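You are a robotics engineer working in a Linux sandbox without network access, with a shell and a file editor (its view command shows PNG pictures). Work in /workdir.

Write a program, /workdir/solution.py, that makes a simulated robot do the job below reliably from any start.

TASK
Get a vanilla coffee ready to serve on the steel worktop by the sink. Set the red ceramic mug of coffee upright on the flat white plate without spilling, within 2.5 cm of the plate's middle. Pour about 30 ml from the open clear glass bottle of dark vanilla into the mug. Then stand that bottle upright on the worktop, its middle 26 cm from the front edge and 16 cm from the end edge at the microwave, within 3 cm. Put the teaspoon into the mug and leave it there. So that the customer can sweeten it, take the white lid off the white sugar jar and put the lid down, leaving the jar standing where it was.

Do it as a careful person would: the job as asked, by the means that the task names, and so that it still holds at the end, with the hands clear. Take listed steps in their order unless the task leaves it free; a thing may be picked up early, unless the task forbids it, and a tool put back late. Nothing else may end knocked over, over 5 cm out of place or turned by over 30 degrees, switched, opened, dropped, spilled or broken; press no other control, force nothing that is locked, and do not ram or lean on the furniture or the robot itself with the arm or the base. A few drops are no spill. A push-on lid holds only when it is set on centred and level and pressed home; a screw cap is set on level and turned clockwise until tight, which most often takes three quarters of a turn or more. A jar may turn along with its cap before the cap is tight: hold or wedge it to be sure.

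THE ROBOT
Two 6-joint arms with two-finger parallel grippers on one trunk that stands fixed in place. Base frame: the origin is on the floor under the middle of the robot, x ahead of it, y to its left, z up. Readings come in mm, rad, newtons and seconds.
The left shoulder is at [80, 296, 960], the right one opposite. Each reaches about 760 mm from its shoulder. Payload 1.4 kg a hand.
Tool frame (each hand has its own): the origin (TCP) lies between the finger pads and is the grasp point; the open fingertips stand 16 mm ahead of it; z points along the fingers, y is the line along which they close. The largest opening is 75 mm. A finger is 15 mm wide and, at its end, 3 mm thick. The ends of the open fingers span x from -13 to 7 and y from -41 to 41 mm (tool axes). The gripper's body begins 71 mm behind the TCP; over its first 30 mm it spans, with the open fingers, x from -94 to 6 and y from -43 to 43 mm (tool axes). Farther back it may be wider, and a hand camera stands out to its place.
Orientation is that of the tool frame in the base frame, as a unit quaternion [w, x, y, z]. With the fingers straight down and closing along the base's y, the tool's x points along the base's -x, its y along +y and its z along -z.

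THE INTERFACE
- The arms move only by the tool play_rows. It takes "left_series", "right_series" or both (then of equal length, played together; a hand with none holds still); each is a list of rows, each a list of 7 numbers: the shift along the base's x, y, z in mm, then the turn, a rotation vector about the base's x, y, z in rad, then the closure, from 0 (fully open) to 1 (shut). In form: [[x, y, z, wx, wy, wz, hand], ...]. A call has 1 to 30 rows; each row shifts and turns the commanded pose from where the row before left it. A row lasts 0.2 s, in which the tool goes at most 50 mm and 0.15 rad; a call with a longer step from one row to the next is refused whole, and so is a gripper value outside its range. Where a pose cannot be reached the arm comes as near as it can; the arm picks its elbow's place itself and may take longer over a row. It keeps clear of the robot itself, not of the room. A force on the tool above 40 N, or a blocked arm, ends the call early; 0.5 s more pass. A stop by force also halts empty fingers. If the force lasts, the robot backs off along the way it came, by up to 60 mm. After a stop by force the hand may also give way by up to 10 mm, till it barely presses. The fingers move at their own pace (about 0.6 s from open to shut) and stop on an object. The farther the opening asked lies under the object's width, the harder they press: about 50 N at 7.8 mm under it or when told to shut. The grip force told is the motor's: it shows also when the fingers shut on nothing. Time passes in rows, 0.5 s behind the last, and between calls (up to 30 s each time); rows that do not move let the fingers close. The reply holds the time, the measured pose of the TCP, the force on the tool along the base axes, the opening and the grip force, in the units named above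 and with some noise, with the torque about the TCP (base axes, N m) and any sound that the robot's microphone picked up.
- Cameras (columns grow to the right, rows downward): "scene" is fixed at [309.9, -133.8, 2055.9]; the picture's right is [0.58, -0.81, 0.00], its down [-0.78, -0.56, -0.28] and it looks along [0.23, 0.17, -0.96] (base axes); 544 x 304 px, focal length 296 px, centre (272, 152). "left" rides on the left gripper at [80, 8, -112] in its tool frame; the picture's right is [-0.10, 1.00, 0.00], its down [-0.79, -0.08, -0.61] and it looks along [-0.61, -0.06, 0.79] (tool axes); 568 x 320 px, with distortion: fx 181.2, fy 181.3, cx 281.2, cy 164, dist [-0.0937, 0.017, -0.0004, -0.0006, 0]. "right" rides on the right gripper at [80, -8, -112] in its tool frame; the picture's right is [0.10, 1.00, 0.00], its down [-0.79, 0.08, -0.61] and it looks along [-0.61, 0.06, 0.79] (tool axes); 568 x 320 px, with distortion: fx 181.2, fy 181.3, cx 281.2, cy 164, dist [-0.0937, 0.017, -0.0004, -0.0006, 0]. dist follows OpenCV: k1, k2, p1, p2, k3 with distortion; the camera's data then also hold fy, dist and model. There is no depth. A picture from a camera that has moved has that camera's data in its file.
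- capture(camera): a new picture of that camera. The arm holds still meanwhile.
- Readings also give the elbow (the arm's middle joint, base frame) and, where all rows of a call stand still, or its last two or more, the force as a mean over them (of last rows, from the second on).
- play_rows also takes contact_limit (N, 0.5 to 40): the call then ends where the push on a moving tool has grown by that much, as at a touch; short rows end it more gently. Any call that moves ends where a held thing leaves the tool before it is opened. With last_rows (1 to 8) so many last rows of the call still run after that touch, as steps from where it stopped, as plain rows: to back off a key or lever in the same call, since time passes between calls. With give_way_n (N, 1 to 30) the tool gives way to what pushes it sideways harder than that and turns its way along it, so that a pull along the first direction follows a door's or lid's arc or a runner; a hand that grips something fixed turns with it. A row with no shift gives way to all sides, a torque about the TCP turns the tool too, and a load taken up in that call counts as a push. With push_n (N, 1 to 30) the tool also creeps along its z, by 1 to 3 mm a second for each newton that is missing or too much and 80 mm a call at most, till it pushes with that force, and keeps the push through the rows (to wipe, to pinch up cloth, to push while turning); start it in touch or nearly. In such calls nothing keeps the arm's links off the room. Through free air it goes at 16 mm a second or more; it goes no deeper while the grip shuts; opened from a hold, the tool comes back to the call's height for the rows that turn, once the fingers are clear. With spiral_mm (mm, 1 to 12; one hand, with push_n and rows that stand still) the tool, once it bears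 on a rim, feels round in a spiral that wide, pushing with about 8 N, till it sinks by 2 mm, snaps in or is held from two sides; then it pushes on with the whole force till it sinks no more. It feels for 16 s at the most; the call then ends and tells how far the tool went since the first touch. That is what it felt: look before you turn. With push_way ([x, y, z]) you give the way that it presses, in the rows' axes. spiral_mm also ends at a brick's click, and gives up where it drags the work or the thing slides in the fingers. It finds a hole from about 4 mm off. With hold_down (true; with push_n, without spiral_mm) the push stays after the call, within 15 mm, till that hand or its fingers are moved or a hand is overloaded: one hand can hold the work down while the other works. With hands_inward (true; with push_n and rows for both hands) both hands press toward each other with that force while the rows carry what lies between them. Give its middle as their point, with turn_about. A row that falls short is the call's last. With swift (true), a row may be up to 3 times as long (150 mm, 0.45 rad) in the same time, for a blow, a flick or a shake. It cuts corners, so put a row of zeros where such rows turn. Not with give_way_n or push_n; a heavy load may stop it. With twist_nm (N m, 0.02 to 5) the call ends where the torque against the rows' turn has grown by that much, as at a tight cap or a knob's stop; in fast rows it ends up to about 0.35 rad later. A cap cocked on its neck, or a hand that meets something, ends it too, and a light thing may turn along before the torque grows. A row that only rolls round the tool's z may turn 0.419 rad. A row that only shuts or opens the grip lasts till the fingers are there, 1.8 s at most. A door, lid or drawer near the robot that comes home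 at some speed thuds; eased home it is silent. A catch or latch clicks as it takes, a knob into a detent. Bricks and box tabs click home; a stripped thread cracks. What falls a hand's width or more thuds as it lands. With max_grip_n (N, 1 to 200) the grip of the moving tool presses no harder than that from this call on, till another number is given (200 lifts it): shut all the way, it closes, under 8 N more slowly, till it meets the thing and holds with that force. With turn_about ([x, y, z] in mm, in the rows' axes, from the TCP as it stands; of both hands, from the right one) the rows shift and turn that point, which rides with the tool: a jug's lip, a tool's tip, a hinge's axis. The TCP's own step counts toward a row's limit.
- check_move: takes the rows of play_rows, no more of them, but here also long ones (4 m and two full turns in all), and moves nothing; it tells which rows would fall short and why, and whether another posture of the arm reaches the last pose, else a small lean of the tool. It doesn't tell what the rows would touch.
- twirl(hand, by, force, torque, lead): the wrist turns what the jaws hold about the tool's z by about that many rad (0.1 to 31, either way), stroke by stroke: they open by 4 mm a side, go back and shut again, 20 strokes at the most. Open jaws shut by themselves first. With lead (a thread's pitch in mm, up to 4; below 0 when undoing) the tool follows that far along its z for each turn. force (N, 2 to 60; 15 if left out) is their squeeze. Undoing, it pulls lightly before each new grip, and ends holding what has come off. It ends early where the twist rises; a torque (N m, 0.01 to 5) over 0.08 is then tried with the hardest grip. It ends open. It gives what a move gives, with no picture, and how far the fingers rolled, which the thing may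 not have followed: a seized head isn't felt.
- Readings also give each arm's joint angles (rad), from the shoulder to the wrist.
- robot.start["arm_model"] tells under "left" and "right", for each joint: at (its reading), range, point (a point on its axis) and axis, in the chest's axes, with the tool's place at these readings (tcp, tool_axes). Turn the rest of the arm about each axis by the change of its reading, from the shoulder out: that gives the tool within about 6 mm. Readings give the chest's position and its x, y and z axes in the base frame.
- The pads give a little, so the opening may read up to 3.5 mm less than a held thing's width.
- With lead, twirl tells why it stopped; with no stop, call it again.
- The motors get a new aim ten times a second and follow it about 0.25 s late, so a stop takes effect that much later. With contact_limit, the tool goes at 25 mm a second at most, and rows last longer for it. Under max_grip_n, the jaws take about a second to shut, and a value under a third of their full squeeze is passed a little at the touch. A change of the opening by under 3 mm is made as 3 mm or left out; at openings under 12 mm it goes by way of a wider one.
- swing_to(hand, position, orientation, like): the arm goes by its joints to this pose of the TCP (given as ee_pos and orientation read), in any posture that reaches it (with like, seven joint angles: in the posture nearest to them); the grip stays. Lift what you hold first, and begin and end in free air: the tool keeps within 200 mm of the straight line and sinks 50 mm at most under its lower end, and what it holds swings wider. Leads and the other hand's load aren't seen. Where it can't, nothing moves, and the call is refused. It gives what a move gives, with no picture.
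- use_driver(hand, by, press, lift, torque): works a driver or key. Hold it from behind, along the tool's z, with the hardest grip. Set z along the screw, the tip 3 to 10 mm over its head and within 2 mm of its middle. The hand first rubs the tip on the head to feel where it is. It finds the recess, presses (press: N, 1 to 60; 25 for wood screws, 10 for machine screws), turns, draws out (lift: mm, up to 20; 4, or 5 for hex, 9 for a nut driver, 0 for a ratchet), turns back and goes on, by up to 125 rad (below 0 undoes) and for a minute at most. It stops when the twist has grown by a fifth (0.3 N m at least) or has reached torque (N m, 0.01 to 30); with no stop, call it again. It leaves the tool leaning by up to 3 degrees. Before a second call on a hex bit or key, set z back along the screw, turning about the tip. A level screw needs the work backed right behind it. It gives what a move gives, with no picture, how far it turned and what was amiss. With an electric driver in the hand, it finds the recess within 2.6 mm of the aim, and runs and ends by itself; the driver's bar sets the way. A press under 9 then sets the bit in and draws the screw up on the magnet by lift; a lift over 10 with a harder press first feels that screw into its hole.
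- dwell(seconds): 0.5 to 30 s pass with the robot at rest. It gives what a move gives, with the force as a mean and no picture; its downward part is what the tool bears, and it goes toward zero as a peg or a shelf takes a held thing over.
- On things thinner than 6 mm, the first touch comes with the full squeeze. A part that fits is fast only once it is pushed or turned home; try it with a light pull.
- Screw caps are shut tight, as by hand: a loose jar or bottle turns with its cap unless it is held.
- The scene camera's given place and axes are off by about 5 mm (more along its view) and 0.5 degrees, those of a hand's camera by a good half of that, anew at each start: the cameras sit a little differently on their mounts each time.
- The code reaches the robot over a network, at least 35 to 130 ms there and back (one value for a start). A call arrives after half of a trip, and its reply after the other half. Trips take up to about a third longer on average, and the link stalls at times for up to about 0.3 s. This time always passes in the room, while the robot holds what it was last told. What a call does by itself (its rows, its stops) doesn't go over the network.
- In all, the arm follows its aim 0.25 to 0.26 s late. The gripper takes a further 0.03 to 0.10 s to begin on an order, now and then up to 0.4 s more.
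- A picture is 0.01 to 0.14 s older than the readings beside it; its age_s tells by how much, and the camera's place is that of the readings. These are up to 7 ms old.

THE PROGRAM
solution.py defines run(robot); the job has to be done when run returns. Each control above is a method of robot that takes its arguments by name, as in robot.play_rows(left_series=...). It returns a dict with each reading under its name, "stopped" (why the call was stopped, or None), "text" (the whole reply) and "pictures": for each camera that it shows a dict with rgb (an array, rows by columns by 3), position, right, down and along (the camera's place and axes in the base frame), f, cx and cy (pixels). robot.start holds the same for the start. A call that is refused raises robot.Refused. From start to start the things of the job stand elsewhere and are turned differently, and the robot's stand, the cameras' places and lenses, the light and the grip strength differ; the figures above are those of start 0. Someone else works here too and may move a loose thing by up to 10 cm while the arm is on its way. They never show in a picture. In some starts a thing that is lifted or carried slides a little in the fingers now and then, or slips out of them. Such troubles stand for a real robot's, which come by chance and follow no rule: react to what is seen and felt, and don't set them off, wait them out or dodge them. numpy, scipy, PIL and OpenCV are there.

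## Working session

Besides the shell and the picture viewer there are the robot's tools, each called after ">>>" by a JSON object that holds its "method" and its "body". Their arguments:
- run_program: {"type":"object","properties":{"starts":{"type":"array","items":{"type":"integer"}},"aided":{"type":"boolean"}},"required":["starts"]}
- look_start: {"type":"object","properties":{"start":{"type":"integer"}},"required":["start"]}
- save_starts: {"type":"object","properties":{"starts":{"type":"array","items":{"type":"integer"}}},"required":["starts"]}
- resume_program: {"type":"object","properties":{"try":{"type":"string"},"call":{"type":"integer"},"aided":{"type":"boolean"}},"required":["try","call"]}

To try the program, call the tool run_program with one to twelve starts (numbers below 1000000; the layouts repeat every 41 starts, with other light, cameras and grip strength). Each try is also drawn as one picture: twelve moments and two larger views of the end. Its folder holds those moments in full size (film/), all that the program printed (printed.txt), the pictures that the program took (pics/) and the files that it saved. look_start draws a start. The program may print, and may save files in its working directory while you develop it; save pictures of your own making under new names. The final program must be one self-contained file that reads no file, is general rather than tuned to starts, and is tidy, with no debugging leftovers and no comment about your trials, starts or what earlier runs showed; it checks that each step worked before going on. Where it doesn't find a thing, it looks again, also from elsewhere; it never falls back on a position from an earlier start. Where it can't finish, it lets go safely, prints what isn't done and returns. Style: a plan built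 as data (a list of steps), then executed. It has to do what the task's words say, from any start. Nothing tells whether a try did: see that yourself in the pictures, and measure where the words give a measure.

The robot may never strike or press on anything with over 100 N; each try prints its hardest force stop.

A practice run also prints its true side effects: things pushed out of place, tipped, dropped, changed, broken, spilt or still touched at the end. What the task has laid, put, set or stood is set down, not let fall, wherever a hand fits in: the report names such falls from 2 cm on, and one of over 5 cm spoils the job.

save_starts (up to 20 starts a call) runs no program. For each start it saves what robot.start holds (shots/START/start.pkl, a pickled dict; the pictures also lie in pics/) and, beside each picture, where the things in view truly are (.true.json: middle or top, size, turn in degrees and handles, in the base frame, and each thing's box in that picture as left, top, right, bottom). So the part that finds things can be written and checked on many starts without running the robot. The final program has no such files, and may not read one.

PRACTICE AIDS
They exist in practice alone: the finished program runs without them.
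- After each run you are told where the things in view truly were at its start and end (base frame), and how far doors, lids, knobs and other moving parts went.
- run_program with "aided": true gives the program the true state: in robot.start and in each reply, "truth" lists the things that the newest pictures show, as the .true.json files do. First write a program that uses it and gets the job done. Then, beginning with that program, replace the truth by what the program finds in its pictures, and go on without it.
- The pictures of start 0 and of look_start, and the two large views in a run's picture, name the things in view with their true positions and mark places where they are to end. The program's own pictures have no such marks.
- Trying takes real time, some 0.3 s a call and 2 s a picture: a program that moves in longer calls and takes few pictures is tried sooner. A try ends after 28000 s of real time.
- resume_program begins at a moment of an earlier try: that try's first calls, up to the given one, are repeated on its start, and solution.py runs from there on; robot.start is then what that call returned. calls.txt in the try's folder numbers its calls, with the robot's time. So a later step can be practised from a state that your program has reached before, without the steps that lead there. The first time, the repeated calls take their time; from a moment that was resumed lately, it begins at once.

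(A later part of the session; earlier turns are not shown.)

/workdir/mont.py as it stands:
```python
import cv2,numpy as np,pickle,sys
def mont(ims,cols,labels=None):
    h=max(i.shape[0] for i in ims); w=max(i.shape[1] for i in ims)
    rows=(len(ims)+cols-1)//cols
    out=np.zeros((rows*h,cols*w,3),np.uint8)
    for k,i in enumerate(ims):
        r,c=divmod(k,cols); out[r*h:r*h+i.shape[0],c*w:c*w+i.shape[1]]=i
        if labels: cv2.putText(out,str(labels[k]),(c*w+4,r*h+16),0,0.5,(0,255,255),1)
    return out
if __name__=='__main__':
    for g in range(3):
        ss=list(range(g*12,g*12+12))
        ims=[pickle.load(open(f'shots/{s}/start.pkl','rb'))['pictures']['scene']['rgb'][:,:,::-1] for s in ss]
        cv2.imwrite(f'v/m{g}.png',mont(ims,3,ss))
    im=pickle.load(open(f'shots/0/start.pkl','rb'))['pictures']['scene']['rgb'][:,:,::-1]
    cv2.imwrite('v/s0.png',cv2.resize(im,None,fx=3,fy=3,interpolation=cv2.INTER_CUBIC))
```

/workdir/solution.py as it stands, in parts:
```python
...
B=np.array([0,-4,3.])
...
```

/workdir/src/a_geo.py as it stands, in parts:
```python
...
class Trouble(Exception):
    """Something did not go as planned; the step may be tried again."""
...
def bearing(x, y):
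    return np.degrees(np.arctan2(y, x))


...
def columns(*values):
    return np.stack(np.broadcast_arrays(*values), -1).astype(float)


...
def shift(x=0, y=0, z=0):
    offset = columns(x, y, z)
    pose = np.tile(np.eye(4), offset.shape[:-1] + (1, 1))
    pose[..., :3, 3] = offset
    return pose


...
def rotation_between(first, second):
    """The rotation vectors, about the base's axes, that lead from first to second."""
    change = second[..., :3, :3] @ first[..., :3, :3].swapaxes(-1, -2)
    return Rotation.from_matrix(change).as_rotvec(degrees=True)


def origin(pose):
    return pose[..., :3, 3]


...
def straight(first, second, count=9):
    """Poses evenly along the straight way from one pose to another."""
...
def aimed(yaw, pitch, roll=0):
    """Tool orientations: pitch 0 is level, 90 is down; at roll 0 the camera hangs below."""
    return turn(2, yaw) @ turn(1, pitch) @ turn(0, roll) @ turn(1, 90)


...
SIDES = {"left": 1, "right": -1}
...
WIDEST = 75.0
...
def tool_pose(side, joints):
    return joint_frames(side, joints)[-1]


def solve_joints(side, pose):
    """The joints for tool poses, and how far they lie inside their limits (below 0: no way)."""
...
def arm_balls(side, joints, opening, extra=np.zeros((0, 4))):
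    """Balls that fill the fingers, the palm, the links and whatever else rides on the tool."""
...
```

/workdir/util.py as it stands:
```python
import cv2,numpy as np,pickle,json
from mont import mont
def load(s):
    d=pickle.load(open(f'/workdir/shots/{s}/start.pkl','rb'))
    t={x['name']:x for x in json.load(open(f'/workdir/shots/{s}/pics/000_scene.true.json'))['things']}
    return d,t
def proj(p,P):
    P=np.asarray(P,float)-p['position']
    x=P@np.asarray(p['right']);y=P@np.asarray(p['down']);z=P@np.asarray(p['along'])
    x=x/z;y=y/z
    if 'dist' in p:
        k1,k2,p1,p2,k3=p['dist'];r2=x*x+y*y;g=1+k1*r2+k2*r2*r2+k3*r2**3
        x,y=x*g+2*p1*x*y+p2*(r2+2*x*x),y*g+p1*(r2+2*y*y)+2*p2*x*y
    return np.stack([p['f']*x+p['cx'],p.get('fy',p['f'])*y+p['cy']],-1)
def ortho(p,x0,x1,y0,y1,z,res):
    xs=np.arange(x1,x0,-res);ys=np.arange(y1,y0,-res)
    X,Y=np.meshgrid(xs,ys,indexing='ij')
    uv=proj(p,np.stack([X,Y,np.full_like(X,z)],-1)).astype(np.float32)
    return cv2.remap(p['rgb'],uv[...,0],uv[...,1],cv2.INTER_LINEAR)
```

```bash
cd /workdir; df -h . | tail -1; python - <<'E'
from util import *
P=np.array([load(s)[0]['pictures']['scene']['position'] for s in range(60)])
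print(np.percentile(P,[0,10,50,90,100],axis=0).round())
print(sorted(set(round(load(s)[0]['pictures']['scene']['f']) for s in range(60))), sorted(set(round(load(s)[0]['pictures']['left']['f']) for s in range(60))), set(load(s)[0]['pictures']['left']['rgb'].shape for s in range(60)), [k for k in load(3)[0]['pictures']['scene']])
E
cat > src/b_arm.py <<'E'


# ---------------------------------------------------------------- moving an arm

STIFFNESS = np.radians([80, 80, 80, 10, 10, 10]) * 1000    # N mm per degree at each joint
STRIDE, SWEEP = 42.0, 7.0                                  # the longest shift and turn of a row


class Arm:
    """One arm. Its joints are soft and read a little wrong; its moves allow for both."""

    def __init__(self, robot, side, readings):
        self.robot, self.side, self.readings = robot, side, readings
        self.offsets = np.zeros(6)      # true joints minus read joints
        self.aim = self.read            # the joints last commanded
        self.gap = self.opening         # the opening last commanded
        self.held = None                # the thing in the fingers
        self.grasp = None               # the tool's pose in that thing's frame
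        self.bearing = 0.0              # the share of its weight that the arm bears
        camera = camera_pose(readings["pictures"][side])
        self.mount = inv(tool_pose(side, self.read)) @ camera

    @property
    def read(self):
        angles, sign = np.degrees(self.readings[self.side + "_joint angles"]), SIDES[self.side]
        return np.array([-sign * angles[0], angles[1], angles[3], angles[4],
                         sign * (angles[5] - 90), -sign * angles[6]])

    @property
    def opening(self):
        return self.readings[self.side + "_opening"]

    @property
    def joints(self):
        return self.read + self.offsets

    @property
    def pose(self):
        return tool_pose(self.side, self.joints)

    def play(self, aims, **options):
        """Plays one row to each of the joint aims."""
        poses = tool_pose(self.side, np.vstack([self.aim, aims]))
        rows = np.column_stack([np.diff(origin(poses), axis=0),
                                np.radians(rotation_between(poses[:-1], poses[1:])),
                                np.full(len(aims), np.clip(1 - self.gap / WIDEST, 0, 1))])
        reply = self.robot.play_rows(**{self.side + "_series": rows.tolist()}, **options)
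        self.readings.update(reply)
        self.aim = aims[-1]
        if reply["stopped"]:
            self.aim = self.read
            raise Trouble(f"the {self.side} arm was stopped: {reply['stopped']}")

    def glide(self, aims, pace=1.0, **options):
        """Moves smoothly through joint aims."""
        corners = np.vstack([self.aim, aims])
        fine = resampled(corners, np.arange(len(corners)), np.arange(0, len(aims) + 0.01, 0.1))
        poses = tool_pose(self.side, fine)
        effort = np.max([norm(np.diff(origin(poses), axis=0), axis=1) / STRIDE,
                         norm(rotation_between(poses[:-1], poses[1:]), axis=1) / SWEEP,
                         np.abs(np.diff(fine, axis=0)).max(1) / (1.5 * SWEEP)], axis=0)
        clock = np.append(0, np.cumsum(effort + 1e-6)) / pace
        calls = int(np.ceil(clock[-1] / 26))
        span = clock[-1] / calls
        rows = np.arange(np.ceil(span) + 2)
        ticks = np.cumsum(np.minimum(np.minimum(rows + 1, rows[::-1] + 1), 3))
        for call in range(calls):
            self.play(resampled(fine, clock, span * (call + ticks / ticks[-1])), **options)


def resampled(values, clock, times):
    return np.column_stack([np.interp(times, clock, column) for column in values.T])


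def camera_pose(picture):
    pose = shift(*picture["position"])
    left, _, right = np.linalg.svd(columns(picture["right"], picture["down"], picture["along"]))
    pose[:3, :3] = left @ right
    return pose
E
cat > src/z_dev.py <<'E'


import pickle as _pickle, time as _time, traceback as _tb
class _Recorder:
    def __init__(self, robot):
        self.robot, self.Refused, self.start = robot, robot.Refused, robot.start
        self.log = [("start", {}, self._pack(robot.start), None)]
    def _pack(self, reply):
        out = dict(reply)
        out["pictures"] = {c: {**p, "rgb": cv2.imencode(".png", np.ascontiguousarray(p["rgb"]))[1].tobytes()} for c, p in (reply.get("pictures") or {}).items()}
        return out
    def __getattr__(self, name):
        def call(**kw):
            reply = getattr(self.robot, name)(**kw)
            self.log.append((name, kw, self._pack(reply), _tag()))
            return reply
        return call
def _tag():
    import sys
    f = sys._getframe(2); names = []; info = {}
    while f:
        names.append(f.f_code.co_name)
        if f.f_code.co_name == "play" and "self" in f.f_locals:
            a = f.f_locals["self"]
            info = dict(side=a.side, aim=np.array(f.f_locals["aims"][-1]), before=np.array(a.aim), offsets=a.offsets.copy(), held=getattr(a.held, "name", None), bearing=a.bearing, grasp=a.grasp)
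        f = f.f_back
    info["stack"] = [n for n in names[::-1] if not n.startswith(("<", "_"))]
    return info
_run = run
def run(robot):
    rec = _Recorder(robot); t = _time.time(); c = _time.process_time()
    try:
        _run(rec)
    except Exception:
        print(_tb.format_exc()[-900:])
    finally:
        _pickle.dump(rec.log, open("log.pkl", "wb"))
        print("calls", len(rec.log), "real %.0f cpu %.0f" % (_time.time() - t, _time.process_time() - c))
E
cat > x1.py <<'E'

def run(robot):
    readings=dict(robot.start)
    arms=[Arm(robot,s,readings) for s in SIDES]
    def at(a,x,y,z,yaw,pitch,roll):
        k=SIDES[a.side];q,m=solve_joints(a.side,shift(x,k*y,z)@aimed(k*yaw,pitch,k*roll));assert m>1,m
        return q
    for a in arms:
        p=a.pose;back=shift(min(-70,240-p[0,3]))@p
        a.glide(np.vstack([solve_joints(a.side,straight(p,back,4))[0][1:],solve_joints(a.side,straight(back,tool_pose(a.side,at(a,215,400,1130,-5,45,0)),6))[0][1:]]))
    for c in('scene','left','right'): robot.capture(camera=c)
    for a in arms:
        for P in[(340,400,1180,-40,48,15),(350,110,1170,0,52,-10)]:
            a.glide([at(a,*P)]);robot.capture(camera=a.side)
        a.glide([at(a,215,400,1130,-5,45,0)])
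E
cat src/a_geo.py src/b_arm.py x1.py src/z_dev.py > solution.py
python - <<'E'
exec(open('src/a_geo.py').read())
for P in[(215,400,1130,-5,45,0),(340,400,1180,-40,48,15),(350,110,1170,0,52,-10)]:
    print(solve_joints('left',shift(*P[:3])@aimed(*P[3:])))
E
```

```text
/dev/vda        252G  1.8G   80G   3% /
[[ 228. -433. 2020.]
 [ 347. -314. 2037.]
 [ 566.  144. 2089.]
 [ 724.  283. 2129.]
 [ 799.  438. 2163.]]
[277, 282, 287, 289, 296, 297, 298, 300, 303, 310, 312, 319, 322, 323, 332, 333, 336, 337, 338, 346, 351, 354, 357, 359, 361, 362, 365, 366, 370, 371, 376, 378, 381, 383, 387, 392, 396, 399, 401, 402, 404, 405, 406, 408, 418] [181] {(320, 568, 3)} ['position', 'right', 'down', 'along', 'f', 'cx', 'cy', 'age_s', 'rgb']
(array([ 57.37087743, -28.04215071,  94.50989548,  88.65291148,
       -38.79045456,  53.48935958]), np.float64(-0.652911480773696))
(array([ 33.95415467,   9.65405791,  47.40728174, 108.96296626,
       -40.02051378,  83.84259156]), np.float64(-20.962966256572372))
(array([-39.43126729,   9.39659403,  51.79853776,  87.69578032,
        23.01914497, -42.94323069]), np.float64(0.3042196792379741))
```

```bash
cd /workdir; python - <<'E'
exec(open('src/a_geo.py').read())
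np.set_printoptions(precision=0,suppress=True)
M=np.eye(4);M[:3]=np.array([[-0.098,0.995,0],[-0.787,-0.078,-0.612],[-0.61,-0.06,0.79],[80,8,-112]]).T
for q in[(20,-35,88,82,-20,12),(15,-30,82,82,-15,10),(12,5,52,83,-35,38),(10,0,62,83,-35,38),(-38,10,56,83,22,-28),(-35,8,60,83,20,-25),(-45,20,50,83,25,-35)]:
    q=np.array(q,float);T=tool_pose('left',q);C=T@M;a=T[:3,2];c=C[:3,2]
    print(q,origin(T),'yaw %.0f pitch %.0f'%(bearing(a[0],a[1]),-np.degrees(np.arcsin(a[2]))),'cam',origin(C),'yaw %.0f pitch %.0f roll %.0f'%(bearing(c[0],c[1]),-np.degrees(np.arcsin(c[2])),np.degrees(np.arcsin(C[2,0]))), 'low',(lambda b:(b[:,2]-b[:,3]).min().round())(arm_balls('left',q,75)))
E
```

```text
[ 20. -35.  88.  82. -20.  12.] [ 229.  310. 1176.] yaw -7 pitch 42 cam [  93.  326. 1190.] yaw -6 pitch 4 roll -1 low 994.0
[ 15. -30.  82.  82. -15.  10.] [ 247.  313. 1191.] yaw -5 pitch 42 cam [ 111.  329. 1207.] yaw -6 pitch 4 roll 1 low 998.0
[ 12.   5.  52.  83. -35.  38.] [ 402.  298. 1212.] yaw -35 pitch 39 cam [ 298.  388. 1220.] yaw -41 pitch 1 roll 7 low 1010.0
[ 10.   0.  62.  83. -35.  38.] [ 377.  282. 1187.] yaw -41 pitch 42 cam [ 277.  375. 1203.] yaw -43 pitch 4 roll 3 low 1010.0
[-38.  10.  56.  83.  22. -28.] [ 365.  116. 1152.] yaw 0 pitch 53 cam [ 234.  130. 1193.] yaw -6 pitch 15 roll 6 low 1009.0
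[-35.   8.  60.  83.  20. -25.] [ 362.  137. 1143.] yaw 2 pitch 55 cam [ 233.  150. 1190.] yaw -6 pitch 18 roll 7 low 1009.0
[-45.  20.  50.  83.  25. -35.] [ 373.   54. 1122.] yaw 1 pitch 54 cam [ 243.   67. 1166.] yaw -6 pitch 16 roll 6 low 1005.0
```

```bash
cd /workdir; cat > x1.py <<'E'

def run(robot):
    readings=dict(robot.start)
    arms=[Arm(robot,s,readings) for s in SIDES]
    def at(a,*q):
        k=SIDES[a.side];return np.array(q,float)*[k,1,1,1,k,k]
    H=(25,-35,90,82,-20,12)
    for a in arms:
        p=a.pose;back=shift(min(-60,250-p[0,3]))@p
        q,m=solve_joints(a.side,straight(p,back,4))
        a.glide(np.vstack([q[1:],at(a,*H)]))
    for c in('scene','left','right'): robot.capture(camera=c)
    for a in arms:
        for P in[(10,0,62,83,-35,38),(-35,8,60,83,20,-25)]:
            a.glide([at(a,*P)]);robot.capture(camera=a.side)
        a.glide([at(a,*H)])
E
cat src/a_geo.py src/b_arm.py x1.py src/z_dev.py > solution.py
python - <<'E'
exec(open('src/a_geo.py').read())
np.set_printoptions(precision=0,suppress=True)
H=np.array((25,-35,90,82,-20,12.))
for p in([300,245,885],[400,245,885],[310,245,1033]):
    P=shift(*p)@aimed(0,90);b=shift(min(-60,250-p[0]))@P
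    q,m=solve_joints('left',straight(P,b,4));print(m)
    Q=q[-1]+np.linspace(0,1,8)[:,None]*(H-q[-1]);B=arm_balls('left',Q,75)
    low=B[...,2]-B[...,3]<1070
    print(np.where(low,B[...,0]+B[...,3],0).max(1),origin(tool_pose('left',Q))[:,2])
E
```

```text
[34. 35. 35. 35.]
[364. 370. 363. 340. 308. 275.  76.  71.] [ 885.  923.  964. 1006. 1049. 1091. 1130. 1166.]
[27. 32. 34. 35.]
[374. 379. 370. 346. 312. 277.  76.  71.] [ 885.  923.  965. 1007. 1050. 1092. 1131. 1166.]
[0. 0. 0. 0.]
[307. 292. 275. 264.  86.  80.  75.  71.] [1033. 1050. 1068. 1087. 1107. 1126. 1146. 1166.]
```

```bash
cd /workdir; sed -i 's/back=shift(min(-60,250-p\[0,3\]))@p/back=shift(215-p[0,3])@p/; s/a.glide(np.vstack(\[q\[1:\],at(a,\*H)\]))/a.glide(np.vstack([np.clip(q[1:],LOWEST+2,HIGHEST-2),at(a,*H)]))/' x1.py; cat src/a_geo.py src/b_arm.py x1.py src/z_dev.py > solution.py
```

```text
(no output)
```

>>> {"method": "run_program", "body": {"starts": [0,2,6,8,9,17,18,25,30,34,37,38], "aided": true}}

```text
start 0: the program ran to its end; ended at 21 s after 15 calls; force stops 0; side effects: none; picture: runs/015_start0/film.png
truly, at the start (base frame, mm): mug middle [494.0, -123.0, 957.0], turned 90.0 degrees; side plate middle [637.0, 115.0, 920.0], turned -99.0 degrees; vanilla bottle middle [742.0, 365.0, 987.0], turned -108.0 degrees; left back counter worktop top [662.0, 123.0, 910.0], turned -90.0 degrees; teaspoon middle [444.0, 26.0, 917.0], turned 35.0 degrees; sugar jar middle [445.0, 156.0, 978.0], turned -84.0 degrees; white sugar lid middle [445.0, 156.0, 1044.0], turned -84.0 degrees; brown vanilla cap middle [500.0, 430.0, 918.0], turned 90.0 degrees; back counter cupboard door middle [401.0, 178.0, 515.0], turned to 0.0 degrees (shut 0.0, open 94.0)
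truly, at the end (base frame, mm): mug middle [494.0, -123.0, 957.0], turned 90.0 degrees; side plate middle [637.0, 115.0, 920.0], turned -99.0 degrees; vanilla bottle middle [742.0, 365.0, 987.0], turned -108.0 degrees; left back counter worktop top [662.0, 123.0, 910.0], turned -90.0 degrees; teaspoon middle [444.0, 26.0, 917.0], turned 35.0 degrees; sugar jar middle [445.0, 156.0, 978.0], turned -84.0 degrees; white sugar lid middle [445.0, 156.0, 1044.0], turned -84.0 degrees; brown vanilla cap middle [500.0, 430.0, 918.0], turned 90.0 degrees
truly, parts that move: back counter cupboard door turns from 0 (shut) to 94 (open) degrees: 0 at the start, 0 to 0 on the way, 0 at the end; microwave power dial turns from 0 (shut) to 180 (open) degrees: 180 at the start, 180 to 180 on the way, 180 at the end
calls 16 real 43 cpu 0

start 2: the program ran to its end; ended at 21 s after 15 calls; force stops 0; side effects: none; picture: runs/015_start2/film.png
truly, at the start (base frame, mm): mug middle [615.0, -272.0, 957.0], turned 90.0 degrees; side plate middle [530.0, -80.0, 920.0], turned 90.0 degrees; vanilla bottle middle [587.0, 216.0, 987.0], turned 29.0 degrees; left back counter worktop top [612.0, 73.0, 910.0], turned -90.0 degrees; teaspoon middle [421.0, -264.0, 918.0], turned 76.0 degrees; sugar jar middle [499.0, 147.0, 978.0], turned 94.0 degrees; brown vanilla cap middle [450.0, 380.0, 918.0], turned 90.0 degrees; white sugar lid middle [499.0, 147.0, 1044.0], turned 94.0 degrees; microwave power dial middle [480.0, 596.0, 1045.0], turned to 180.0 degrees (shut 0.0, open 180.0); microwave timer dial middle [480.0, 596.0, 948.0], turned to 0.0 degrees (shut 0.0, open 300.0)
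truly, at the end (base frame, mm): mug middle [615.0, -272.0, 957.0], turned 90.0 degrees; side plate middle [530.0, -80.0, 920.0], turned 90.0 degrees; vanilla bottle middle [587.0, 216.0, 987.0], turned 29.0 degrees; left back counter worktop top [612.0, 73.0, 910.0], turned -90.0 degrees; teaspoon middle [421.0, -264.0, 918.0], turned 76.0 degrees; sugar jar middle [499.0, 147.0, 978.0], turned 94.0 degrees; brown vanilla cap middle [450.0, 380.0, 918.0], turned 90.0 degrees; white sugar lid middle [499.0, 147.0, 1044.0], turned 94.0 degrees; microwave power dial middle [480.0, 596.0, 1045.0], turned to 180.0 degrees (shut 0.0, open 180.0); microwave timer dial middle [480.0, 596.0, 948.0], turned to 0.0 degrees (shut 0.0, open 300.0)
truly, parts that move: microwave power dial turns from 0 (shut) to 180 (open) degrees: 180 at the start, 180 to 180 on the way, 180 at the end; microwave timer dial turns from 0 (shut) to 300 (open) degrees: 0 at the start, 0 to 0 on the way, 0 at the end
calls 16 real 43 cpu 0

start 6: the program ran to its end; ended at 21 s after 15 calls; force stops 0; side effects: none; picture: runs/015_start6/film.png
truly, at the start (base frame, mm): mug middle [679.0, -395.0, 957.0], turned 90.0 degrees; side plate middle [580.0, -212.0, 920.0], turned 90.0 degrees; vanilla bottle middle [749.0, 91.0, 987.0], turned 138.0 degrees; left back counter worktop top [662.0, -178.0, 910.0], turned -90.0 degrees; teaspoon middle [402.0, -156.0, 917.0], turned 146.0 degrees; sugar jar middle [435.0, 44.0, 978.0], turned -62.0 degrees; brown vanilla cap middle [500.0, 130.0, 918.0], turned 90.0 degrees; white sugar lid middle [435.0, 44.0, 1044.0], turned -62.0 degrees; microwave door middle [558.0, 576.0, 992.0], turned to 0.0 degrees (shut 0.0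, open 100.0); back counter cupboard door middle [401.0, -122.0, 515.0], turned to 0.0 degrees (shut 0.0, open 94.0)
truly, at the end (base frame, mm): mug middle [679.0, -395.0, 957.0], turned 90.0 degrees; side plate middle [580.0, -212.0, 920.0], turned 90.0 degrees; vanilla bottle middle [749.0, 91.0, 987.0], turned 138.0 degrees; left back counter worktop top [662.0, -178.0, 910.0], turned -90.0 degrees; teaspoon middle [402.0, -156.0, 917.0], turned 146.0 degrees; sugar jar middle [435.0, 44.0, 978.0], turned -62.0 degrees; microwave power dial middle [530.0, 346.0, 1045.0], turned to 180.0 degrees (shut 0.0, open 180.0); white sugar lid middle [435.0, 44.0, 1044.0], turned -62.0 degrees; microwave timer dial middle [530.0, 346.0, 948.0], turned to 0.0 degrees (shut 0.0, open 300.0); brown vanilla cap middle [500.0, 130.0, 918.0], turned 90.0 degrees
truly, parts that move: microwave door turns from 0 (shut) to 100 (open) degrees: 0 at the start, 0 to 0 on the way, 0 at the end; back counter cupboard door turns from 0 (shut) to 94 (open) degrees: 0 at the start, 0 to 0 on the way, 0 at the end; microwave power dial turns from 0 (shut) to 180 (open) degrees: 180 at the start, 180 to 180 on the way, 180 at the end; microwave timer dial turns from 0 (shut) to 300 (open) degrees: 0 at the start, 0 to 0 on the way, 0 at the end
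calls 16 real 43 cpu 0

start 8: the program ran to its end; ended at 22 s after 15 calls; force stops 0; side effects: none; picture: runs/015_start8/film.png
truly, at the start (base frame, mm): mug middle [546.0, -114.0, 957.0], turned 90.0 degrees; side plate middle [705.0, 56.0, 920.0], turned -90.0 degrees; vanilla bottle middle [666.0, 362.0, 987.0], turned -24.0 degrees; left back counter worktop top [762.0, 223.0, 910.0], turned -90.0 degrees; teaspoon middle [487.0, 71.0, 917.0], turned -86.0 degrees; sugar jar middle [564.0, 294.0, 978.0], turned 65.0 degrees; white sugar lid middle [564.0, 294.0, 1044.0], turned 65.0 degrees; brown vanilla cap middle [600.0, 530.0, 918.0], turned 90.0 degrees; back counter cupboard door middle [501.0, 278.0, 515.0], turned to 0.0 degrees (shut 0.0, open 94.0)
truly, at the end (base frame, mm): mug middle [546.0, -114.0, 957.0], turned 90.0 degrees; side plate middle [705.0, 56.0, 920.0], turned -90.0 degrees; vanilla bottle middle [666.0, 362.0, 987.0], turned -24.0 degrees; left back counter worktop top [762.0, 223.0, 910.0], turned -90.0 degrees; teaspoon middle [487.0, 71.0, 917.0], turned -86.0 degrees; sugar jar middle [564.0, 294.0, 978.0], turned 65.0 degrees; white sugar lid middle [564.0, 294.0, 1044.0], turned 65.0 degrees
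truly, parts that move: back counter cupboard door turns from 0 (shut) to 94 (open) degrees: 0 at the start, 0 to 0 on the way, 0 at the end
calls 16 real 47 cpu 0

start 9: the program ran to its end; ended at 21 s after 15 calls; force stops 0; side effects: none; picture: runs/015_start9/film.png
truly, at the start (base frame, mm): mug middle [523.0, -282.0, 957.0], turned 90.0 degrees; side plate middle [611.0, -90.0, 920.0], turned 90.0 degrees; vanilla bottle middle [818.0, 141.0, 987.0], turned 18.0 degrees; left back counter worktop top [612.0, -27.0, 910.0], turned -90.0 degrees; teaspoon middle [367.0, -164.0, 917.0], turned 19.0 degrees; sugar jar middle [565.0, 76.0, 978.0], turned -159.0 degrees; brown vanilla cap middle [450.0, 280.0, 918.0], turned 90.0 degrees; microwave power dial middle [480.0, 497.0, 1045.0], turned to 180.0 degrees (shut 0.0, open 180.0); microwave timer dial middle [480.0, 497.0, 948.0], turned to 0.0 degrees (shut 0.0, open 300.0); white sugar lid middle [565.0, 76.0, 1044.0], turned -159.0 degrees
truly, at the end (base frame, mm): mug middle [523.0, -282.0, 957.0], turned 90.0 degrees; side plate middle [611.0, -90.0, 920.0], turned 90.0 degrees; vanilla bottle middle [818.0, 141.0, 987.0], turned 18.0 degrees; left back counter worktop top [612.0, -27.0, 910.0], turned -90.0 degrees; teaspoon middle [367.0, -164.0, 917.0], turned 19.0 degrees; sugar jar middle [565.0, 76.0, 978.0], turned -159.0 degrees; brown vanilla cap middle [450.0, 280.0, 918.0], turned 90.0 degrees; microwave power dial middle [480.0, 497.0, 1045.0], turned to 180.0 degrees (shut 0.0, open 180.0); microwave timer dial middle [480.0, 497.0, 948.0], turned to 0.0 degrees (shut 0.0, open 300.0); white sugar lid middle [565.0, 76.0, 1044.0], turned -159.0 degrees
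truly, parts that move: microwave power dial turns from 0 (shut) to 180 (open) degrees: 180 at the start, 180 to 180 on the way, 180 at the end; microwave timer dial turns from 0 (shut) to 300 (open) degrees: 0 at the start, 0 to 0 on the way, 0 at the end
calls 16 real 39 cpu 0

start 17: the program ran to its end; ended at 22 s after 15 calls; force stops 0; side effects: none; picture: runs/015_start17/film.png
truly, at the start (base frame, mm): mug middle [691.0, -415.0, 957.0], turned 90.0 degrees; side plate middle [597.0, -229.0, 920.0], turned -172.0 degrees; vanilla bottle middle [657.0, 64.0, 987.0], turned -114.0 degrees; left back counter worktop top [662.0, -77.0, 910.0], turned -90.0 degrees; teaspoon middle [435.0, -330.0, 917.0], turned 107.0 degrees; sugar jar middle [403.0, -115.0, 978.0], turned -159.0 degrees; brown vanilla cap middle [500.0, 230.0, 918.0], turned 90.0 degrees; white sugar lid middle [403.0, -115.0, 1044.0], turned -159.0 degrees; microwave timer dial middle [530.0, 446.0, 948.0], turned to 0.0 degrees (shut 0.0, open 300.0); back counter cupboard door middle [401.0, -22.0, 515.0], turned to 0.0 degrees (shut 0.0, open 94.0)
truly, at the end (base frame, mm): mug middle [691.0, -415.0, 957.0], turned 90.0 degrees; side plate middle [597.0, -229.0, 920.0], turned -172.0 degrees; vanilla bottle middle [657.0, 64.0, 987.0], turned -114.0 degrees; left back counter worktop top [662.0, -77.0, 910.0], turned -90.0 degrees; teaspoon middle [435.0, -330.0, 917.0], turned 107.0 degrees; sugar jar middle [403.0, -115.0, 978.0], turned -159.0 degrees; white sugar lid middle [403.0, -115.0, 1044.0], turned -159.0 degrees; microwave power dial middle [530.0, 446.0, 1045.0], turned to 180.0 degrees (shut 0.0, open 180.0); brown vanilla cap middle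 [500.0, 230.0, 918.0], turned 90.0 degrees; microwave timer dial middle [530.0, 446.0, 948.0], turned to 0.0 degrees (shut 0.0, open 300.0)
truly, parts that move: microwave timer dial turns from 0 (shut) to 300 (open) degrees: 0 at the start, 0 to 0 on the way, 0 at the end; back counter cupboard door turns from 0 (shut) to 94 (open) degrees: 0 at the start, 0 to 0 on the way, 0 at the end; microwave power dial turns from 0 (shut) to 180 (open) degrees: 180 at the start, 180 to 180 on the way, 180 at the end
calls 16 real 45 cpu 0

start 18: the program ran to its end; ended at 6 s after 2 calls; force stops 1, the hardest at 40 N; side effects: none; picture: runs/015_start18/film.png
truly, at the start (base frame, mm): mug middle [604.0, -125.0, 957.0], turned 90.0 degrees; side plate middle [580.0, 64.0, 920.0], turned 90.0 degrees; vanilla bottle middle [696.0, 383.0, 987.0], turned 141.0 degrees; left back counter worktop top [662.0, 223.0, 910.0], turned -90.0 degrees; teaspoon middle [364.0, 8.0, 917.0], turned -89.0 degrees; sugar jar middle [396.0, 155.0, 978.0], turned -158.0 degrees; brown vanilla cap middle [500.0, 530.0, 918.0], turned 90.0 degrees; white sugar lid middle [396.0, 155.0, 1044.0], turned -158.0 degrees; back counter cupboard door middle [401.0, 278.0, 515.0], turned to 0.0 degrees (shut 0.0, open 94.0); plug middle [896.0, -260.0, 926.0], turned -90.0 degrees; microwave timer dial middle [530.0, 746.0, 948.0], turned to 0.0 degrees (shut 0.0, open 300.0); left back counter sink cupboard door middle [401.0, -238.0, 443.0], turned to 0.0 degrees (shut 0.0, open 94.0)
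truly, at the end (base frame, mm): mug middle [604.0, -125.0, 957.0], turned 90.0 degrees; side plate middle [580.0, 64.0, 920.0], turned 90.0 degrees; vanilla bottle middle [696.0, 383.0, 987.0], turned 141.0 degrees; left back counter worktop top [662.0, 223.0, 910.0], turned -90.0 degrees; teaspoon middle [364.0, 8.0, 917.0], turned -89.0 degrees; sugar jar middle [396.0, 155.0, 978.0], turned -158.0 degrees; white sugar lid middle [396.0, 155.0, 1044.0], turned -158.0 degrees; brown vanilla cap middle [500.0, 530.0, 918.0], turned 90.0 degrees; plug middle [896.0, -260.0, 926.0], turned -90.0 degrees
truly, parts that move: back counter cupboard door turns from 0 (shut) to 94 (open) degrees: 0 at the start, 0 to 0 on the way, 0 at the end; microwave timer dial turns from 0 (shut) to 300 (open) degrees: 0 at the start, 0 to 0 on the way, 0 at the end; left back counter sink cupboard door turns from 0 (shut) to 94 (open) degrees: 0 at the start, 0 to 0 on the way, 0 at the end
Traceback (most recent call last):
  File "solution.py", line 304, in run
    _run(rec)
    ~~~~^^^^^
  File "solution.py", line 266, in run
    a.glide(np.vstack([np.clip(q[1:],LOWEST+2,HIGHEST-2),at(a,*H)]))
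    ~~~~~~~^^^^^^^^^^^^^^^^^^^^^^^^^^^^^^^^^^^^^^^^^^^^^^^^^^^^^^^^^
  File "solution.py", line 244, in glide
    self.play(resampled(fine, clock, span * (call + ticks / ticks[-1])), **options)
    ~~~~~~~~~^^^^^^^^^^^^^^^^^^^^^^^^^^^^^^^^^^^^^^^^^^^^^^^^^^^^^^^^^^^^^^^^^^^^^^
  File "solution.py", line 228, in play
    raise Trouble(f"the {self.side} arm was stopped: {reply['stopped']}")
<run_path>.Trouble: the right arm was stopped: stopped in row 9 (right hand): the force on the tool passed its limit at 40 N (the readings are from after the stop); the commanded pose is now the measured one

calls 3 real 10 cpu 0

start 25: the program ran to its end; ended at 21 s after 15 calls; force stops 0; side effects: none; picture: runs/015_start25/film.png
truly, at the start (base frame, mm): mug middle [471.0, -434.0, 958.0], turned 90.0 degrees; side plate middle [580.0, -234.0, 920.0], turned 90.0 degrees; vanilla bottle middle [773.0, 10.0, 987.0], turned 103.0 degrees; left back counter worktop top [662.0, -77.0, 910.0], turned -90.0 degrees; teaspoon middle [420.0, -294.0, 917.0], turned -180.0 degrees; sugar jar middle [408.0, -188.0, 978.0], turned -166.0 degrees; brown vanilla cap middle [500.0, 230.0, 918.0], turned 90.0 degrees; microwave timer dial middle [530.0, 446.0, 948.0], turned to 0.0 degrees (shut 0.0, open 300.0); microwave power dial middle [530.0, 446.0, 1045.0], turned to 180.0 degrees (shut 0.0, open 180.0)
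truly, at the end (base frame, mm): mug middle [471.0, -434.0, 958.0], turned 90.0 degrees; side plate middle [580.0, -234.0, 920.0], turned 90.0 degrees; vanilla bottle middle [773.0, 10.0, 987.0], turned 103.0 degrees; left back counter worktop top [662.0, -77.0, 910.0], turned -90.0 degrees; teaspoon middle [420.0, -294.0, 917.0], turned -180.0 degrees; sugar jar middle [408.0, -188.0, 978.0], turned -166.0 degrees; white sugar lid middle [408.0, -188.0, 1044.0], turned -166.0 degrees; microwave power dial middle [530.0, 446.0, 1045.0], turned to 180.0 degrees (shut 0.0, open 180.0); brown vanilla cap middle [500.0, 230.0, 918.0], turned 90.0 degrees; microwave timer dial middle [530.0, 446.0, 948.0], turned to 0.0 degrees (shut 0.0, open 300.0)
truly, parts that move: microwave timer dial turns from 0 (shut) to 300 (open) degrees: 0 at the start, 0 to 0 on the way, 0 at the end; microwave power dial turns from 0 (shut) to 180 (open) degrees: 180 at the start, 180 to 180 on the way, 180 at the end
calls 16 real 41 cpu 0

start 30: the program ran to its end; ended at 21 s after 15 calls; force stops 0; side effects: none; picture: runs/015_start30/film.png
truly, at the start (base frame, mm): mug middle [659.0, -382.0, 957.0], turned 90.0 degrees; side plate middle [560.0, -154.0, 920.0], turned 104.0 degrees; vanilla bottle middle [757.0, 4.0, 987.0], turned 175.0 degrees; left back counter worktop top [662.0, -77.0, 910.0], turned -90.0 degrees; teaspoon middle [377.0, -171.0, 917.0], turned -83.0 degrees; sugar jar middle [567.0, 60.0, 978.0], turned -103.0 degrees; brown vanilla cap middle [500.0, 230.0, 918.0], turned 90.0 degrees; microwave timer dial middle [530.0, 446.0, 948.0], turned to 0.0 degrees (shut 0.0, open 300.0); white sugar lid middle [567.0, 60.0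, 1044.0], turned -103.0 degrees; back counter cupboard door middle [401.0, -22.0, 515.0], turned to 0.0 degrees (shut 0.0, open 94.0)
truly, at the end (base frame, mm): mug middle [659.0, -382.0, 957.0], turned 90.0 degrees; side plate middle [560.0, -154.0, 920.0], turned 104.0 degrees; vanilla bottle middle [757.0, 4.0, 987.0], turned 175.0 degrees; left back counter worktop top [662.0, -77.0, 910.0], turned -90.0 degrees; teaspoon middle [377.0, -171.0, 917.0], turned -83.0 degrees; sugar jar middle [567.0, 60.0, 978.0], turned -103.0 degrees; microwave power dial middle [530.0, 446.0, 1045.0], turned to 180.0 degrees (shut 0.0, open 180.0); brown vanilla cap middle [500.0, 230.0, 918.0], turned 90.0 degrees; microwave timer dial middle [530.0, 446.0, 948.0], turned to 0.0 degrees (shut 0.0, open 300.0); white sugar lid middle [567.0, 60.0, 1044.0], turned -103.0 degrees
truly, parts that move: microwave timer dial turns from 0 (shut) to 300 (open) degrees: 0 at the start, 0 to 0 on the way, 0 at the end; back counter cupboard door turns from 0 (shut) to 94 (open) degrees: 0 at the start, 0 to 0 on the way, 0 at the end; microwave power dial turns from 0 (shut) to 180 (open) degrees: 180 at the start, 180 to 180 on the way, 180 at the end
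calls 16 real 40 cpu 0

start 34: the program ran to its end; ended at 21 s after 15 calls; force stops 0; side effects: none; picture: runs/015_start34/film.png
truly, at the start (base frame, mm): mug middle [583.0, -290.0, 957.0], turned 90.0 degrees; side plate middle [445.0, 15.0, 920.0], turned 86.0 degrees; vanilla bottle middle [680.0, 203.0, 987.0], turned -18.0 degrees; left back counter worktop top [612.0, -27.0, 910.0], turned -90.0 degrees; teaspoon middle [414.0, -237.0, 917.0], turned -163.0 degrees; sugar jar middle [467.0, 198.0, 978.0], turned -17.0 degrees; brown vanilla cap middle [450.0, 280.0, 918.0], turned 90.0 degrees; white sugar lid middle [467.0, 198.0, 1044.0], turned -17.0 degrees; microwave power dial middle [480.0, 497.0, 1045.0], turned to 180.0 degrees (shut 0.0, open 180.0); microwave timer dial middle [480.0, 497.0, 948.0], turned to 0.0 degrees (shut 0.0, open 300.0)
truly, at the end (base frame, mm): mug middle [583.0, -290.0, 957.0], turned 90.0 degrees; side plate middle [445.0, 15.0, 920.0], turned 86.0 degrees; vanilla bottle middle [680.0, 203.0, 987.0], turned -18.0 degrees; left back counter worktop top [612.0, -27.0, 910.0], turned -90.0 degrees; teaspoon middle [414.0, -237.0, 917.0], turned -163.0 degrees; sugar jar middle [467.0, 198.0, 978.0], turned -17.0 degrees; white sugar lid middle [467.0, 198.0, 1044.0], turned -17.0 degrees; microwave power dial middle [480.0, 497.0, 1045.0], turned to 180.0 degrees (shut 0.0, open 180.0); brown vanilla cap middle [450.0, 280.0, 918.0], turned 90.0 degrees; microwave timer dial middle [480.0, 497.0, 948.0], turned to 0.0 degrees (shut 0.0, open 300.0)
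truly, parts that move: microwave power dial turns from 0 (shut) to 180 (open) degrees: 180 at the start, 180 to 180 on the way, 180 at the end; microwave timer dial turns from 0 (shut) to 300 (open) degrees: 0 at the start, 0 to 0 on the way, 0 at the end
calls 16 real 38 cpu 0

start 37: the program ran to its end; ended at 21 s after 15 calls; force stops 0; side effects: none; picture: runs/015_start37/film.png
truly, at the start (base frame, mm): mug middle [709.0, -411.0, 957.0], turned 90.0 degrees; side plate middle [679.0, -240.0, 920.0], turned 90.0 degrees; vanilla bottle middle [747.0, -34.0, 987.0], turned -76.0 degrees; left back counter worktop top [662.0, -178.0, 910.0], turned -90.0 degrees; teaspoon middle [562.0, -418.0, 917.0], turned -43.0 degrees; sugar jar middle [504.0, -140.0, 978.0], turned -88.0 degrees; microwave timer dial middle [530.0, 346.0, 948.0], turned to 0.0 degrees (shut 0.0, open 300.0); brown vanilla cap middle [500.0, 130.0, 918.0], turned 90.0 degrees; microwave power dial middle [530.0, 346.0, 1045.0], turned to 180.0 degrees (shut 0.0, open 180.0); white sugar lid middle [504.0, -140.0, 1044.0], turned -88.0 degrees; microwave door middle [558.0, 576.0, 992.0], turned to 0.0 degrees (shut 0.0, open 100.0); back counter cupboard door middle [401.0, -122.0, 515.0], turned to 0.0 degrees (shut 0.0, open 94.0)
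truly, at the end (base frame, mm): mug middle [709.0, -411.0, 957.0], turned 90.0 degrees; side plate middle [679.0, -240.0, 920.0], turned 90.0 degrees; vanilla bottle middle [747.0, -34.0, 987.0], turned -76.0 degrees; left back counter worktop top [662.0, -178.0, 910.0], turned -90.0 degrees; teaspoon middle [562.0, -418.0, 917.0], turned -43.0 degrees; sugar jar middle [504.0, -140.0, 978.0], turned -88.0 degrees; microwave power dial middle [530.0, 346.0, 1045.0], turned to 180.0 degrees (shut 0.0, open 180.0); white sugar lid middle [504.0, -140.0, 1044.0], turned -88.0 degrees; microwave timer dial middle [530.0, 346.0, 948.0], turned to 0.0 degrees (shut 0.0, open 300.0); brown vanilla cap middle [500.0, 130.0, 918.0], turned 90.0 degrees; microwave door middle [558.0, 576.0, 992.0], turned to 0.0 degrees (shut 0.0, open 100.0)
truly, parts that move: microwave timer dial turns from 0 (shut) to 300 (open) degrees: 0 at the start, 0 to 0 on the way, 0 at the end; microwave power dial turns from 0 (shut) to 180 (open) degrees: 180 at the start, 180 to 180 on the way, 180 at the end; microwave door turns from 0 (shut) to 100 (open) degrees: 0 at the start, 0 to 0 on the way, 0 at the end; back counter cupboard door turns from 0 (shut) to 94 (open) degrees: 0 at the start, 0 to 0 on the way, 0 at the end
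calls 16 real 40 cpu 0

start 38: the program ran to its end; ended at 20 s after 15 calls; force stops 0; side effects: none; picture: runs/015_start38/film.png
truly, at the start (base frame, mm): mug middle [478.0, -103.0, 957.0], turned 90.0 degrees; side plate middle [618.0, 110.0, 920.0], turned 90.0 degrees; vanilla bottle middle [804.0, 303.0, 987.0], turned 37.0 degrees; left back counter worktop top [612.0, 173.0, 910.0], turned -90.0 degrees; teaspoon middle [360.0, 119.0, 917.0], turned -148.0 degrees; sugar jar middle [428.0, 214.0, 978.0], turned 4.0 degrees; white sugar lid middle [428.0, 214.0, 1044.0], turned 4.0 degrees; brown vanilla cap middle [450.0, 480.0, 918.0], turned 90.0 degrees; microwave power dial middle [480.0, 696.0, 1045.0], turned to 180.0 degrees (shut 0.0, open 180.0); microwave timer dial middle [480.0, 696.0, 948.0], turned to 0.0 degrees (shut 0.0, open 300.0)
truly, at the end (base frame, mm): mug middle [478.0, -103.0, 957.0], turned 90.0 degrees; side plate middle [618.0, 110.0, 920.0], turned 90.0 degrees; vanilla bottle middle [804.0, 303.0, 987.0], turned 37.0 degrees; left back counter worktop top [612.0, 173.0, 910.0], turned -90.0 degrees; teaspoon middle [360.0, 119.0, 917.0], turned -148.0 degrees; sugar jar middle [428.0, 214.0, 978.0], turned 4.0 degrees; white sugar lid middle [428.0, 214.0, 1044.0], turned 4.0 degrees; brown vanilla cap middle [450.0, 480.0, 918.0], turned 90.0 degrees
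truly, parts that move: microwave power dial turns from 0 (shut) to 180 (open) degrees: 180 at the start, 180 to 180 on the way, 180 at the end; microwave timer dial turns from 0 (shut) to 300 (open) degrees: 0 at the start, 0 to 0 on the way, 0 at the end
calls 16 real 38 cpu 0
```

```bash
cd /workdir; cat > rl.py <<'E'
import pickle,cv2,numpy as np
def rlog(run):
    L=pickle.load(open(f'/workdir/runs/{run}/log.pkl','rb'))
    for n,kw,o,tag in L:
        for p in o['pictures'].values(): p['rgb']=cv2.imdecode(np.frombuffer(p['rgb'],np.uint8),-1)
    return L
E
python - <<'E'
from rl import *
from mont import mont
L=rlog('015_start18')
print(L[0][2]['right_ee_pos'],L[0][2]['right_joint angles']);print(L[2][2]['text']);print(np.array(L[2][1]['right_series']).round(2))
ims=[L[0][2]['pictures'][c]['rgb'][:,:,::-1] for c in('scene','right')]
ims[1]=ims[1][::-1,::-1]
import glob
ims+=[cv2.imread(f) for f in sorted(glob.glob('runs/015_start18/film/*'))[-3::2]]
cv2.imwrite('v/a.png',mont(ims,2))
E
```

```text
[496.7, -300.5, 877.1] [-0.003, 0.904, 0.0, 0.929, 1.306, 1.564, -0.003]
time: 5.4
left_ee_pos: [229.4, 326.3, 1163.0]
left_orientation: [0.392, -0.037, 0.918, -0.034]
left_contact_force: [0.9, -0.6, 0.4]
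left_ft_torque: [0.03, -0.01, 0.02]
left_opening: 74.9
left_finger_force: 0.0
left_joint angles: [-0.424, -0.613, 0.0, 1.587, 1.417, 1.236, -0.209]
left_elbow: [-59.9, 246.0, 1176.1]
right_ee_pos: [475.4, -301.9, 922.3]
right_orientation: [0.339, 0.01, 0.941, 0.001]
right_contact_force: [-0.7, 0.1, -1.3]
right_ft_torque: [0.01, -0.09, -0.04]
right_opening: 74.9
right_finger_force: 0.1
right_joint angles: [-0.005, 0.148, 0.0, 2.009, 0.293, 1.571, 0.016]
right_elbow: [118.9, -300.0, 1221.1]
right joints allow a turn about the tool's z of: [2.094, -2.094]
chest position: [-0.0, 0.1, 959.9]
chest axes: [[1.0, -0.0002, -0.0001], [0.0002, 1.0, 0.0], [0.0001, 0.0, 1.0]]
stops so far: 1, the hardest at 40 N
stopped in row 9 (right hand): the force on the tool passed its limit at 40 N (the readings are from after the stop); the commanded pose is now the measured one
[[-6.250e+00 -1.000e-02  1.200e+00 -0.000e+00  0.000e+00  0.000e+00
   0.000e+00]
 [-1.373e+01 -2.000e-02  1.750e+00 -0.000e+00  0.000e+00  0.000e+00
   0.000e+00]
 [-2.356e+01 -1.000e-02  9.100e-01 -0.000e+00  0.000e+00  0.000e+00
   0.000e+00]
 [-2.687e+01  1.000e-02 -1.260e+00  0.000e+00 -0.000e+00 -0.000e+00
   0.000e+00]
 [-3.075e+01  1.000e-02 -1.570e+00 -0.000e+00  0.000e+00  0.000e+00
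   0.000e+00]
 [-3.661e+01 -2.000e-02  2.300e+00 -0.000e+00  0.000e+00  0.000e+00
   0.000e+00]
 [-3.869e+01  2.000e-02 -1.980e+00  0.000e+00 -0.000e+00 -0.000e+00
   0.000e+00]
 [-4.093e+01 -3.000e-02  2.380e+00 -0.000e+00  0.000e+00  0.000e+00
   0.000e+00]
 [-4.169e+01  1.000e-02 -6.200e-01  0.000e+00 -0.000e+00 -0.000e+00
   0.000e+00]
 [-1.033e+01 -1.510e+00  1.212e+01  2.000e-02 -5.000e-02 -1.000e-02
   0.000e+00]
 [ 2.090e+01 -5.050e+00  3.574e+01  4.000e-02 -1.000e-01 -3.000e-02
   0.000e+00]
 [ 1.403e+01 -6.460e+00  3.874e+01  3.000e-02 -1.100e-01 -2.000e-02
   0.000e+00]
 [ 6.850e+00 -6.650e+00  4.061e+01  2.000e-02 -1.100e-01 -2.000e-02
   0.000e+00]
 [-3.600e-01 -5.630e+00  4.132e+01  1.000e-02 -1.100e-01 -2.000e-02
   0.000e+00]
 [-7.330e+00 -3.430e+00  4.093e+01 -0.000e+00 -1.100e-01 -1.000e-02
   0.000e+00]
 [-1.378e+01 -1.000e-01  3.937e+01 -2.000e-02 -1.100e-01 -1.000e-02
   0.000e+00]
 [-1.239e+01  2.290e+00  2.481e+01 -2.000e-02 -7.000e-02 -1.000e-02
   0.000e+00]
 [-7.030e+00  1.940e+00  1.182e+01 -1.000e-02 -4.000e-02 -0.000e+00
   0.000e+00]]
```

View /workdir/v/a.png

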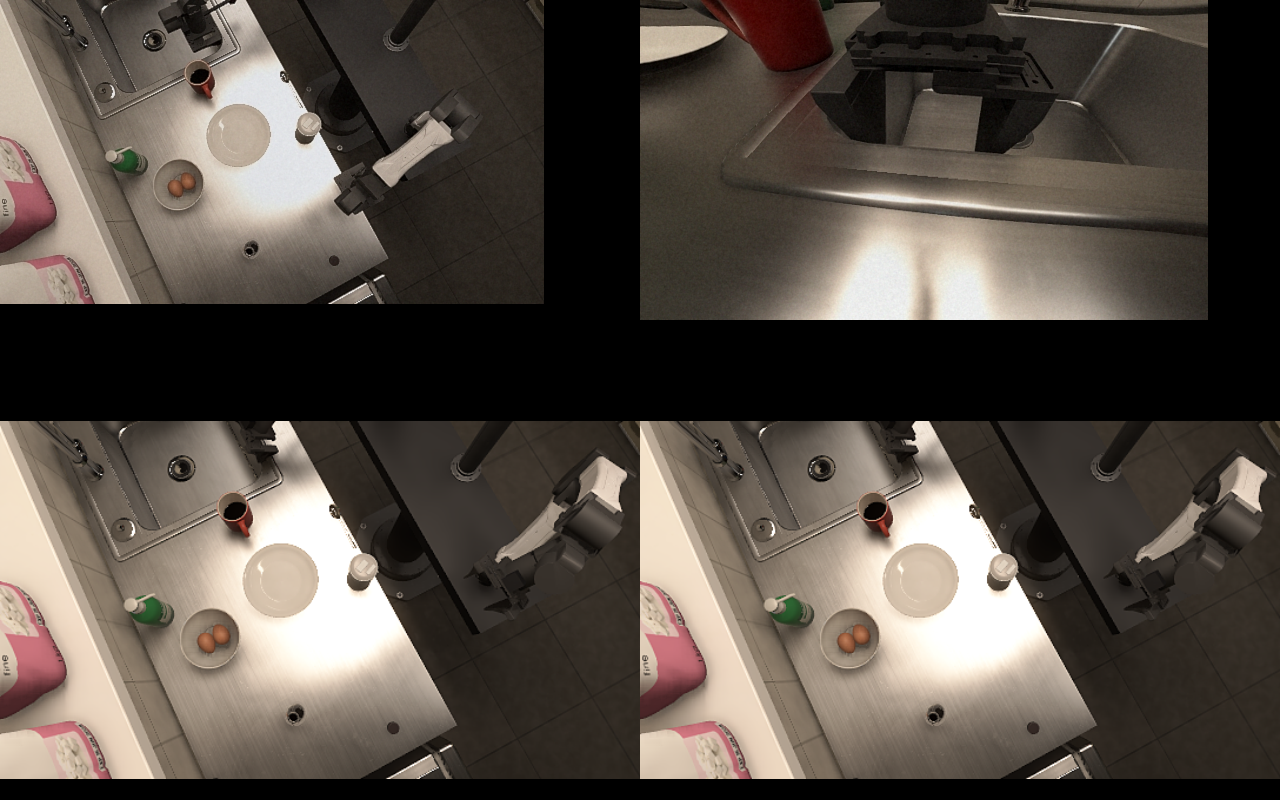

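```bash
cd /workdir; python - <<'E'
from util import *
from collections import defaultdict
D=defaultdict(list)
for s in range(41):
    d,t=load(s)
    D[tuple(int(v) for v in (np.round(np.r_[d['left_ee_pos'],d['right_ee_pos']]/25)*25))].append(s)
for k,v in D.items(): print(k,v)
from rl import *
ims=[]
for r in ('015_start0','015_start37'):
    L=rlog(r)
    for n,kw,o,tag in L:
        if n=='capture':
            im=o['pictures'][kw['camera']]['rgb'][:,:,::-1]
            ims.append(im if kw['camera']=='scene' else im[::-1,::-1])
    ims=ims[:len(ims)]
cv2.imwrite('v/a.png',mont([ims[i] for i in (1,2,3,4,5,6,8,9,10,11,12,13)],3))
E
```

```text
(300, 250, 875, 300, -250, 875) [0, 3, 10, 11, 12, 13, 17, 20, 21, 30]
(300, 300, 1025, 250, -450, 1025) [1, 7, 22, 28, 35]
(300, 300, 1025, 225, -475, 1025) [2, 9, 14, 27, 33, 34, 38, 40]
(400, 300, 875, 400, -300, 875) [4]
(300, 300, 875, 250, -475, 875) [5]
(300, 300, 875, 300, -250, 875) [6, 29, 32, 37]
(300, 300, 875, 400, -300, 875) [8]
(300, 375, 875, 300, -250, 875) [15]
(300, 250, 875, 300, -375, 875) [16]
(300, 375, 875, 500, -300, 875) [18]
(300, 300, 1025, 250, -475, 1025) [19]
(300, 300, 1025, 225, -450, 1025) [23, 24, 26, 36]
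(300, 250, 875, 200, -625, 875) [25]
(300, 300, 900, 500, -300, 875) [31]
(300, 375, 875, 300, -550, 875) [39]
```

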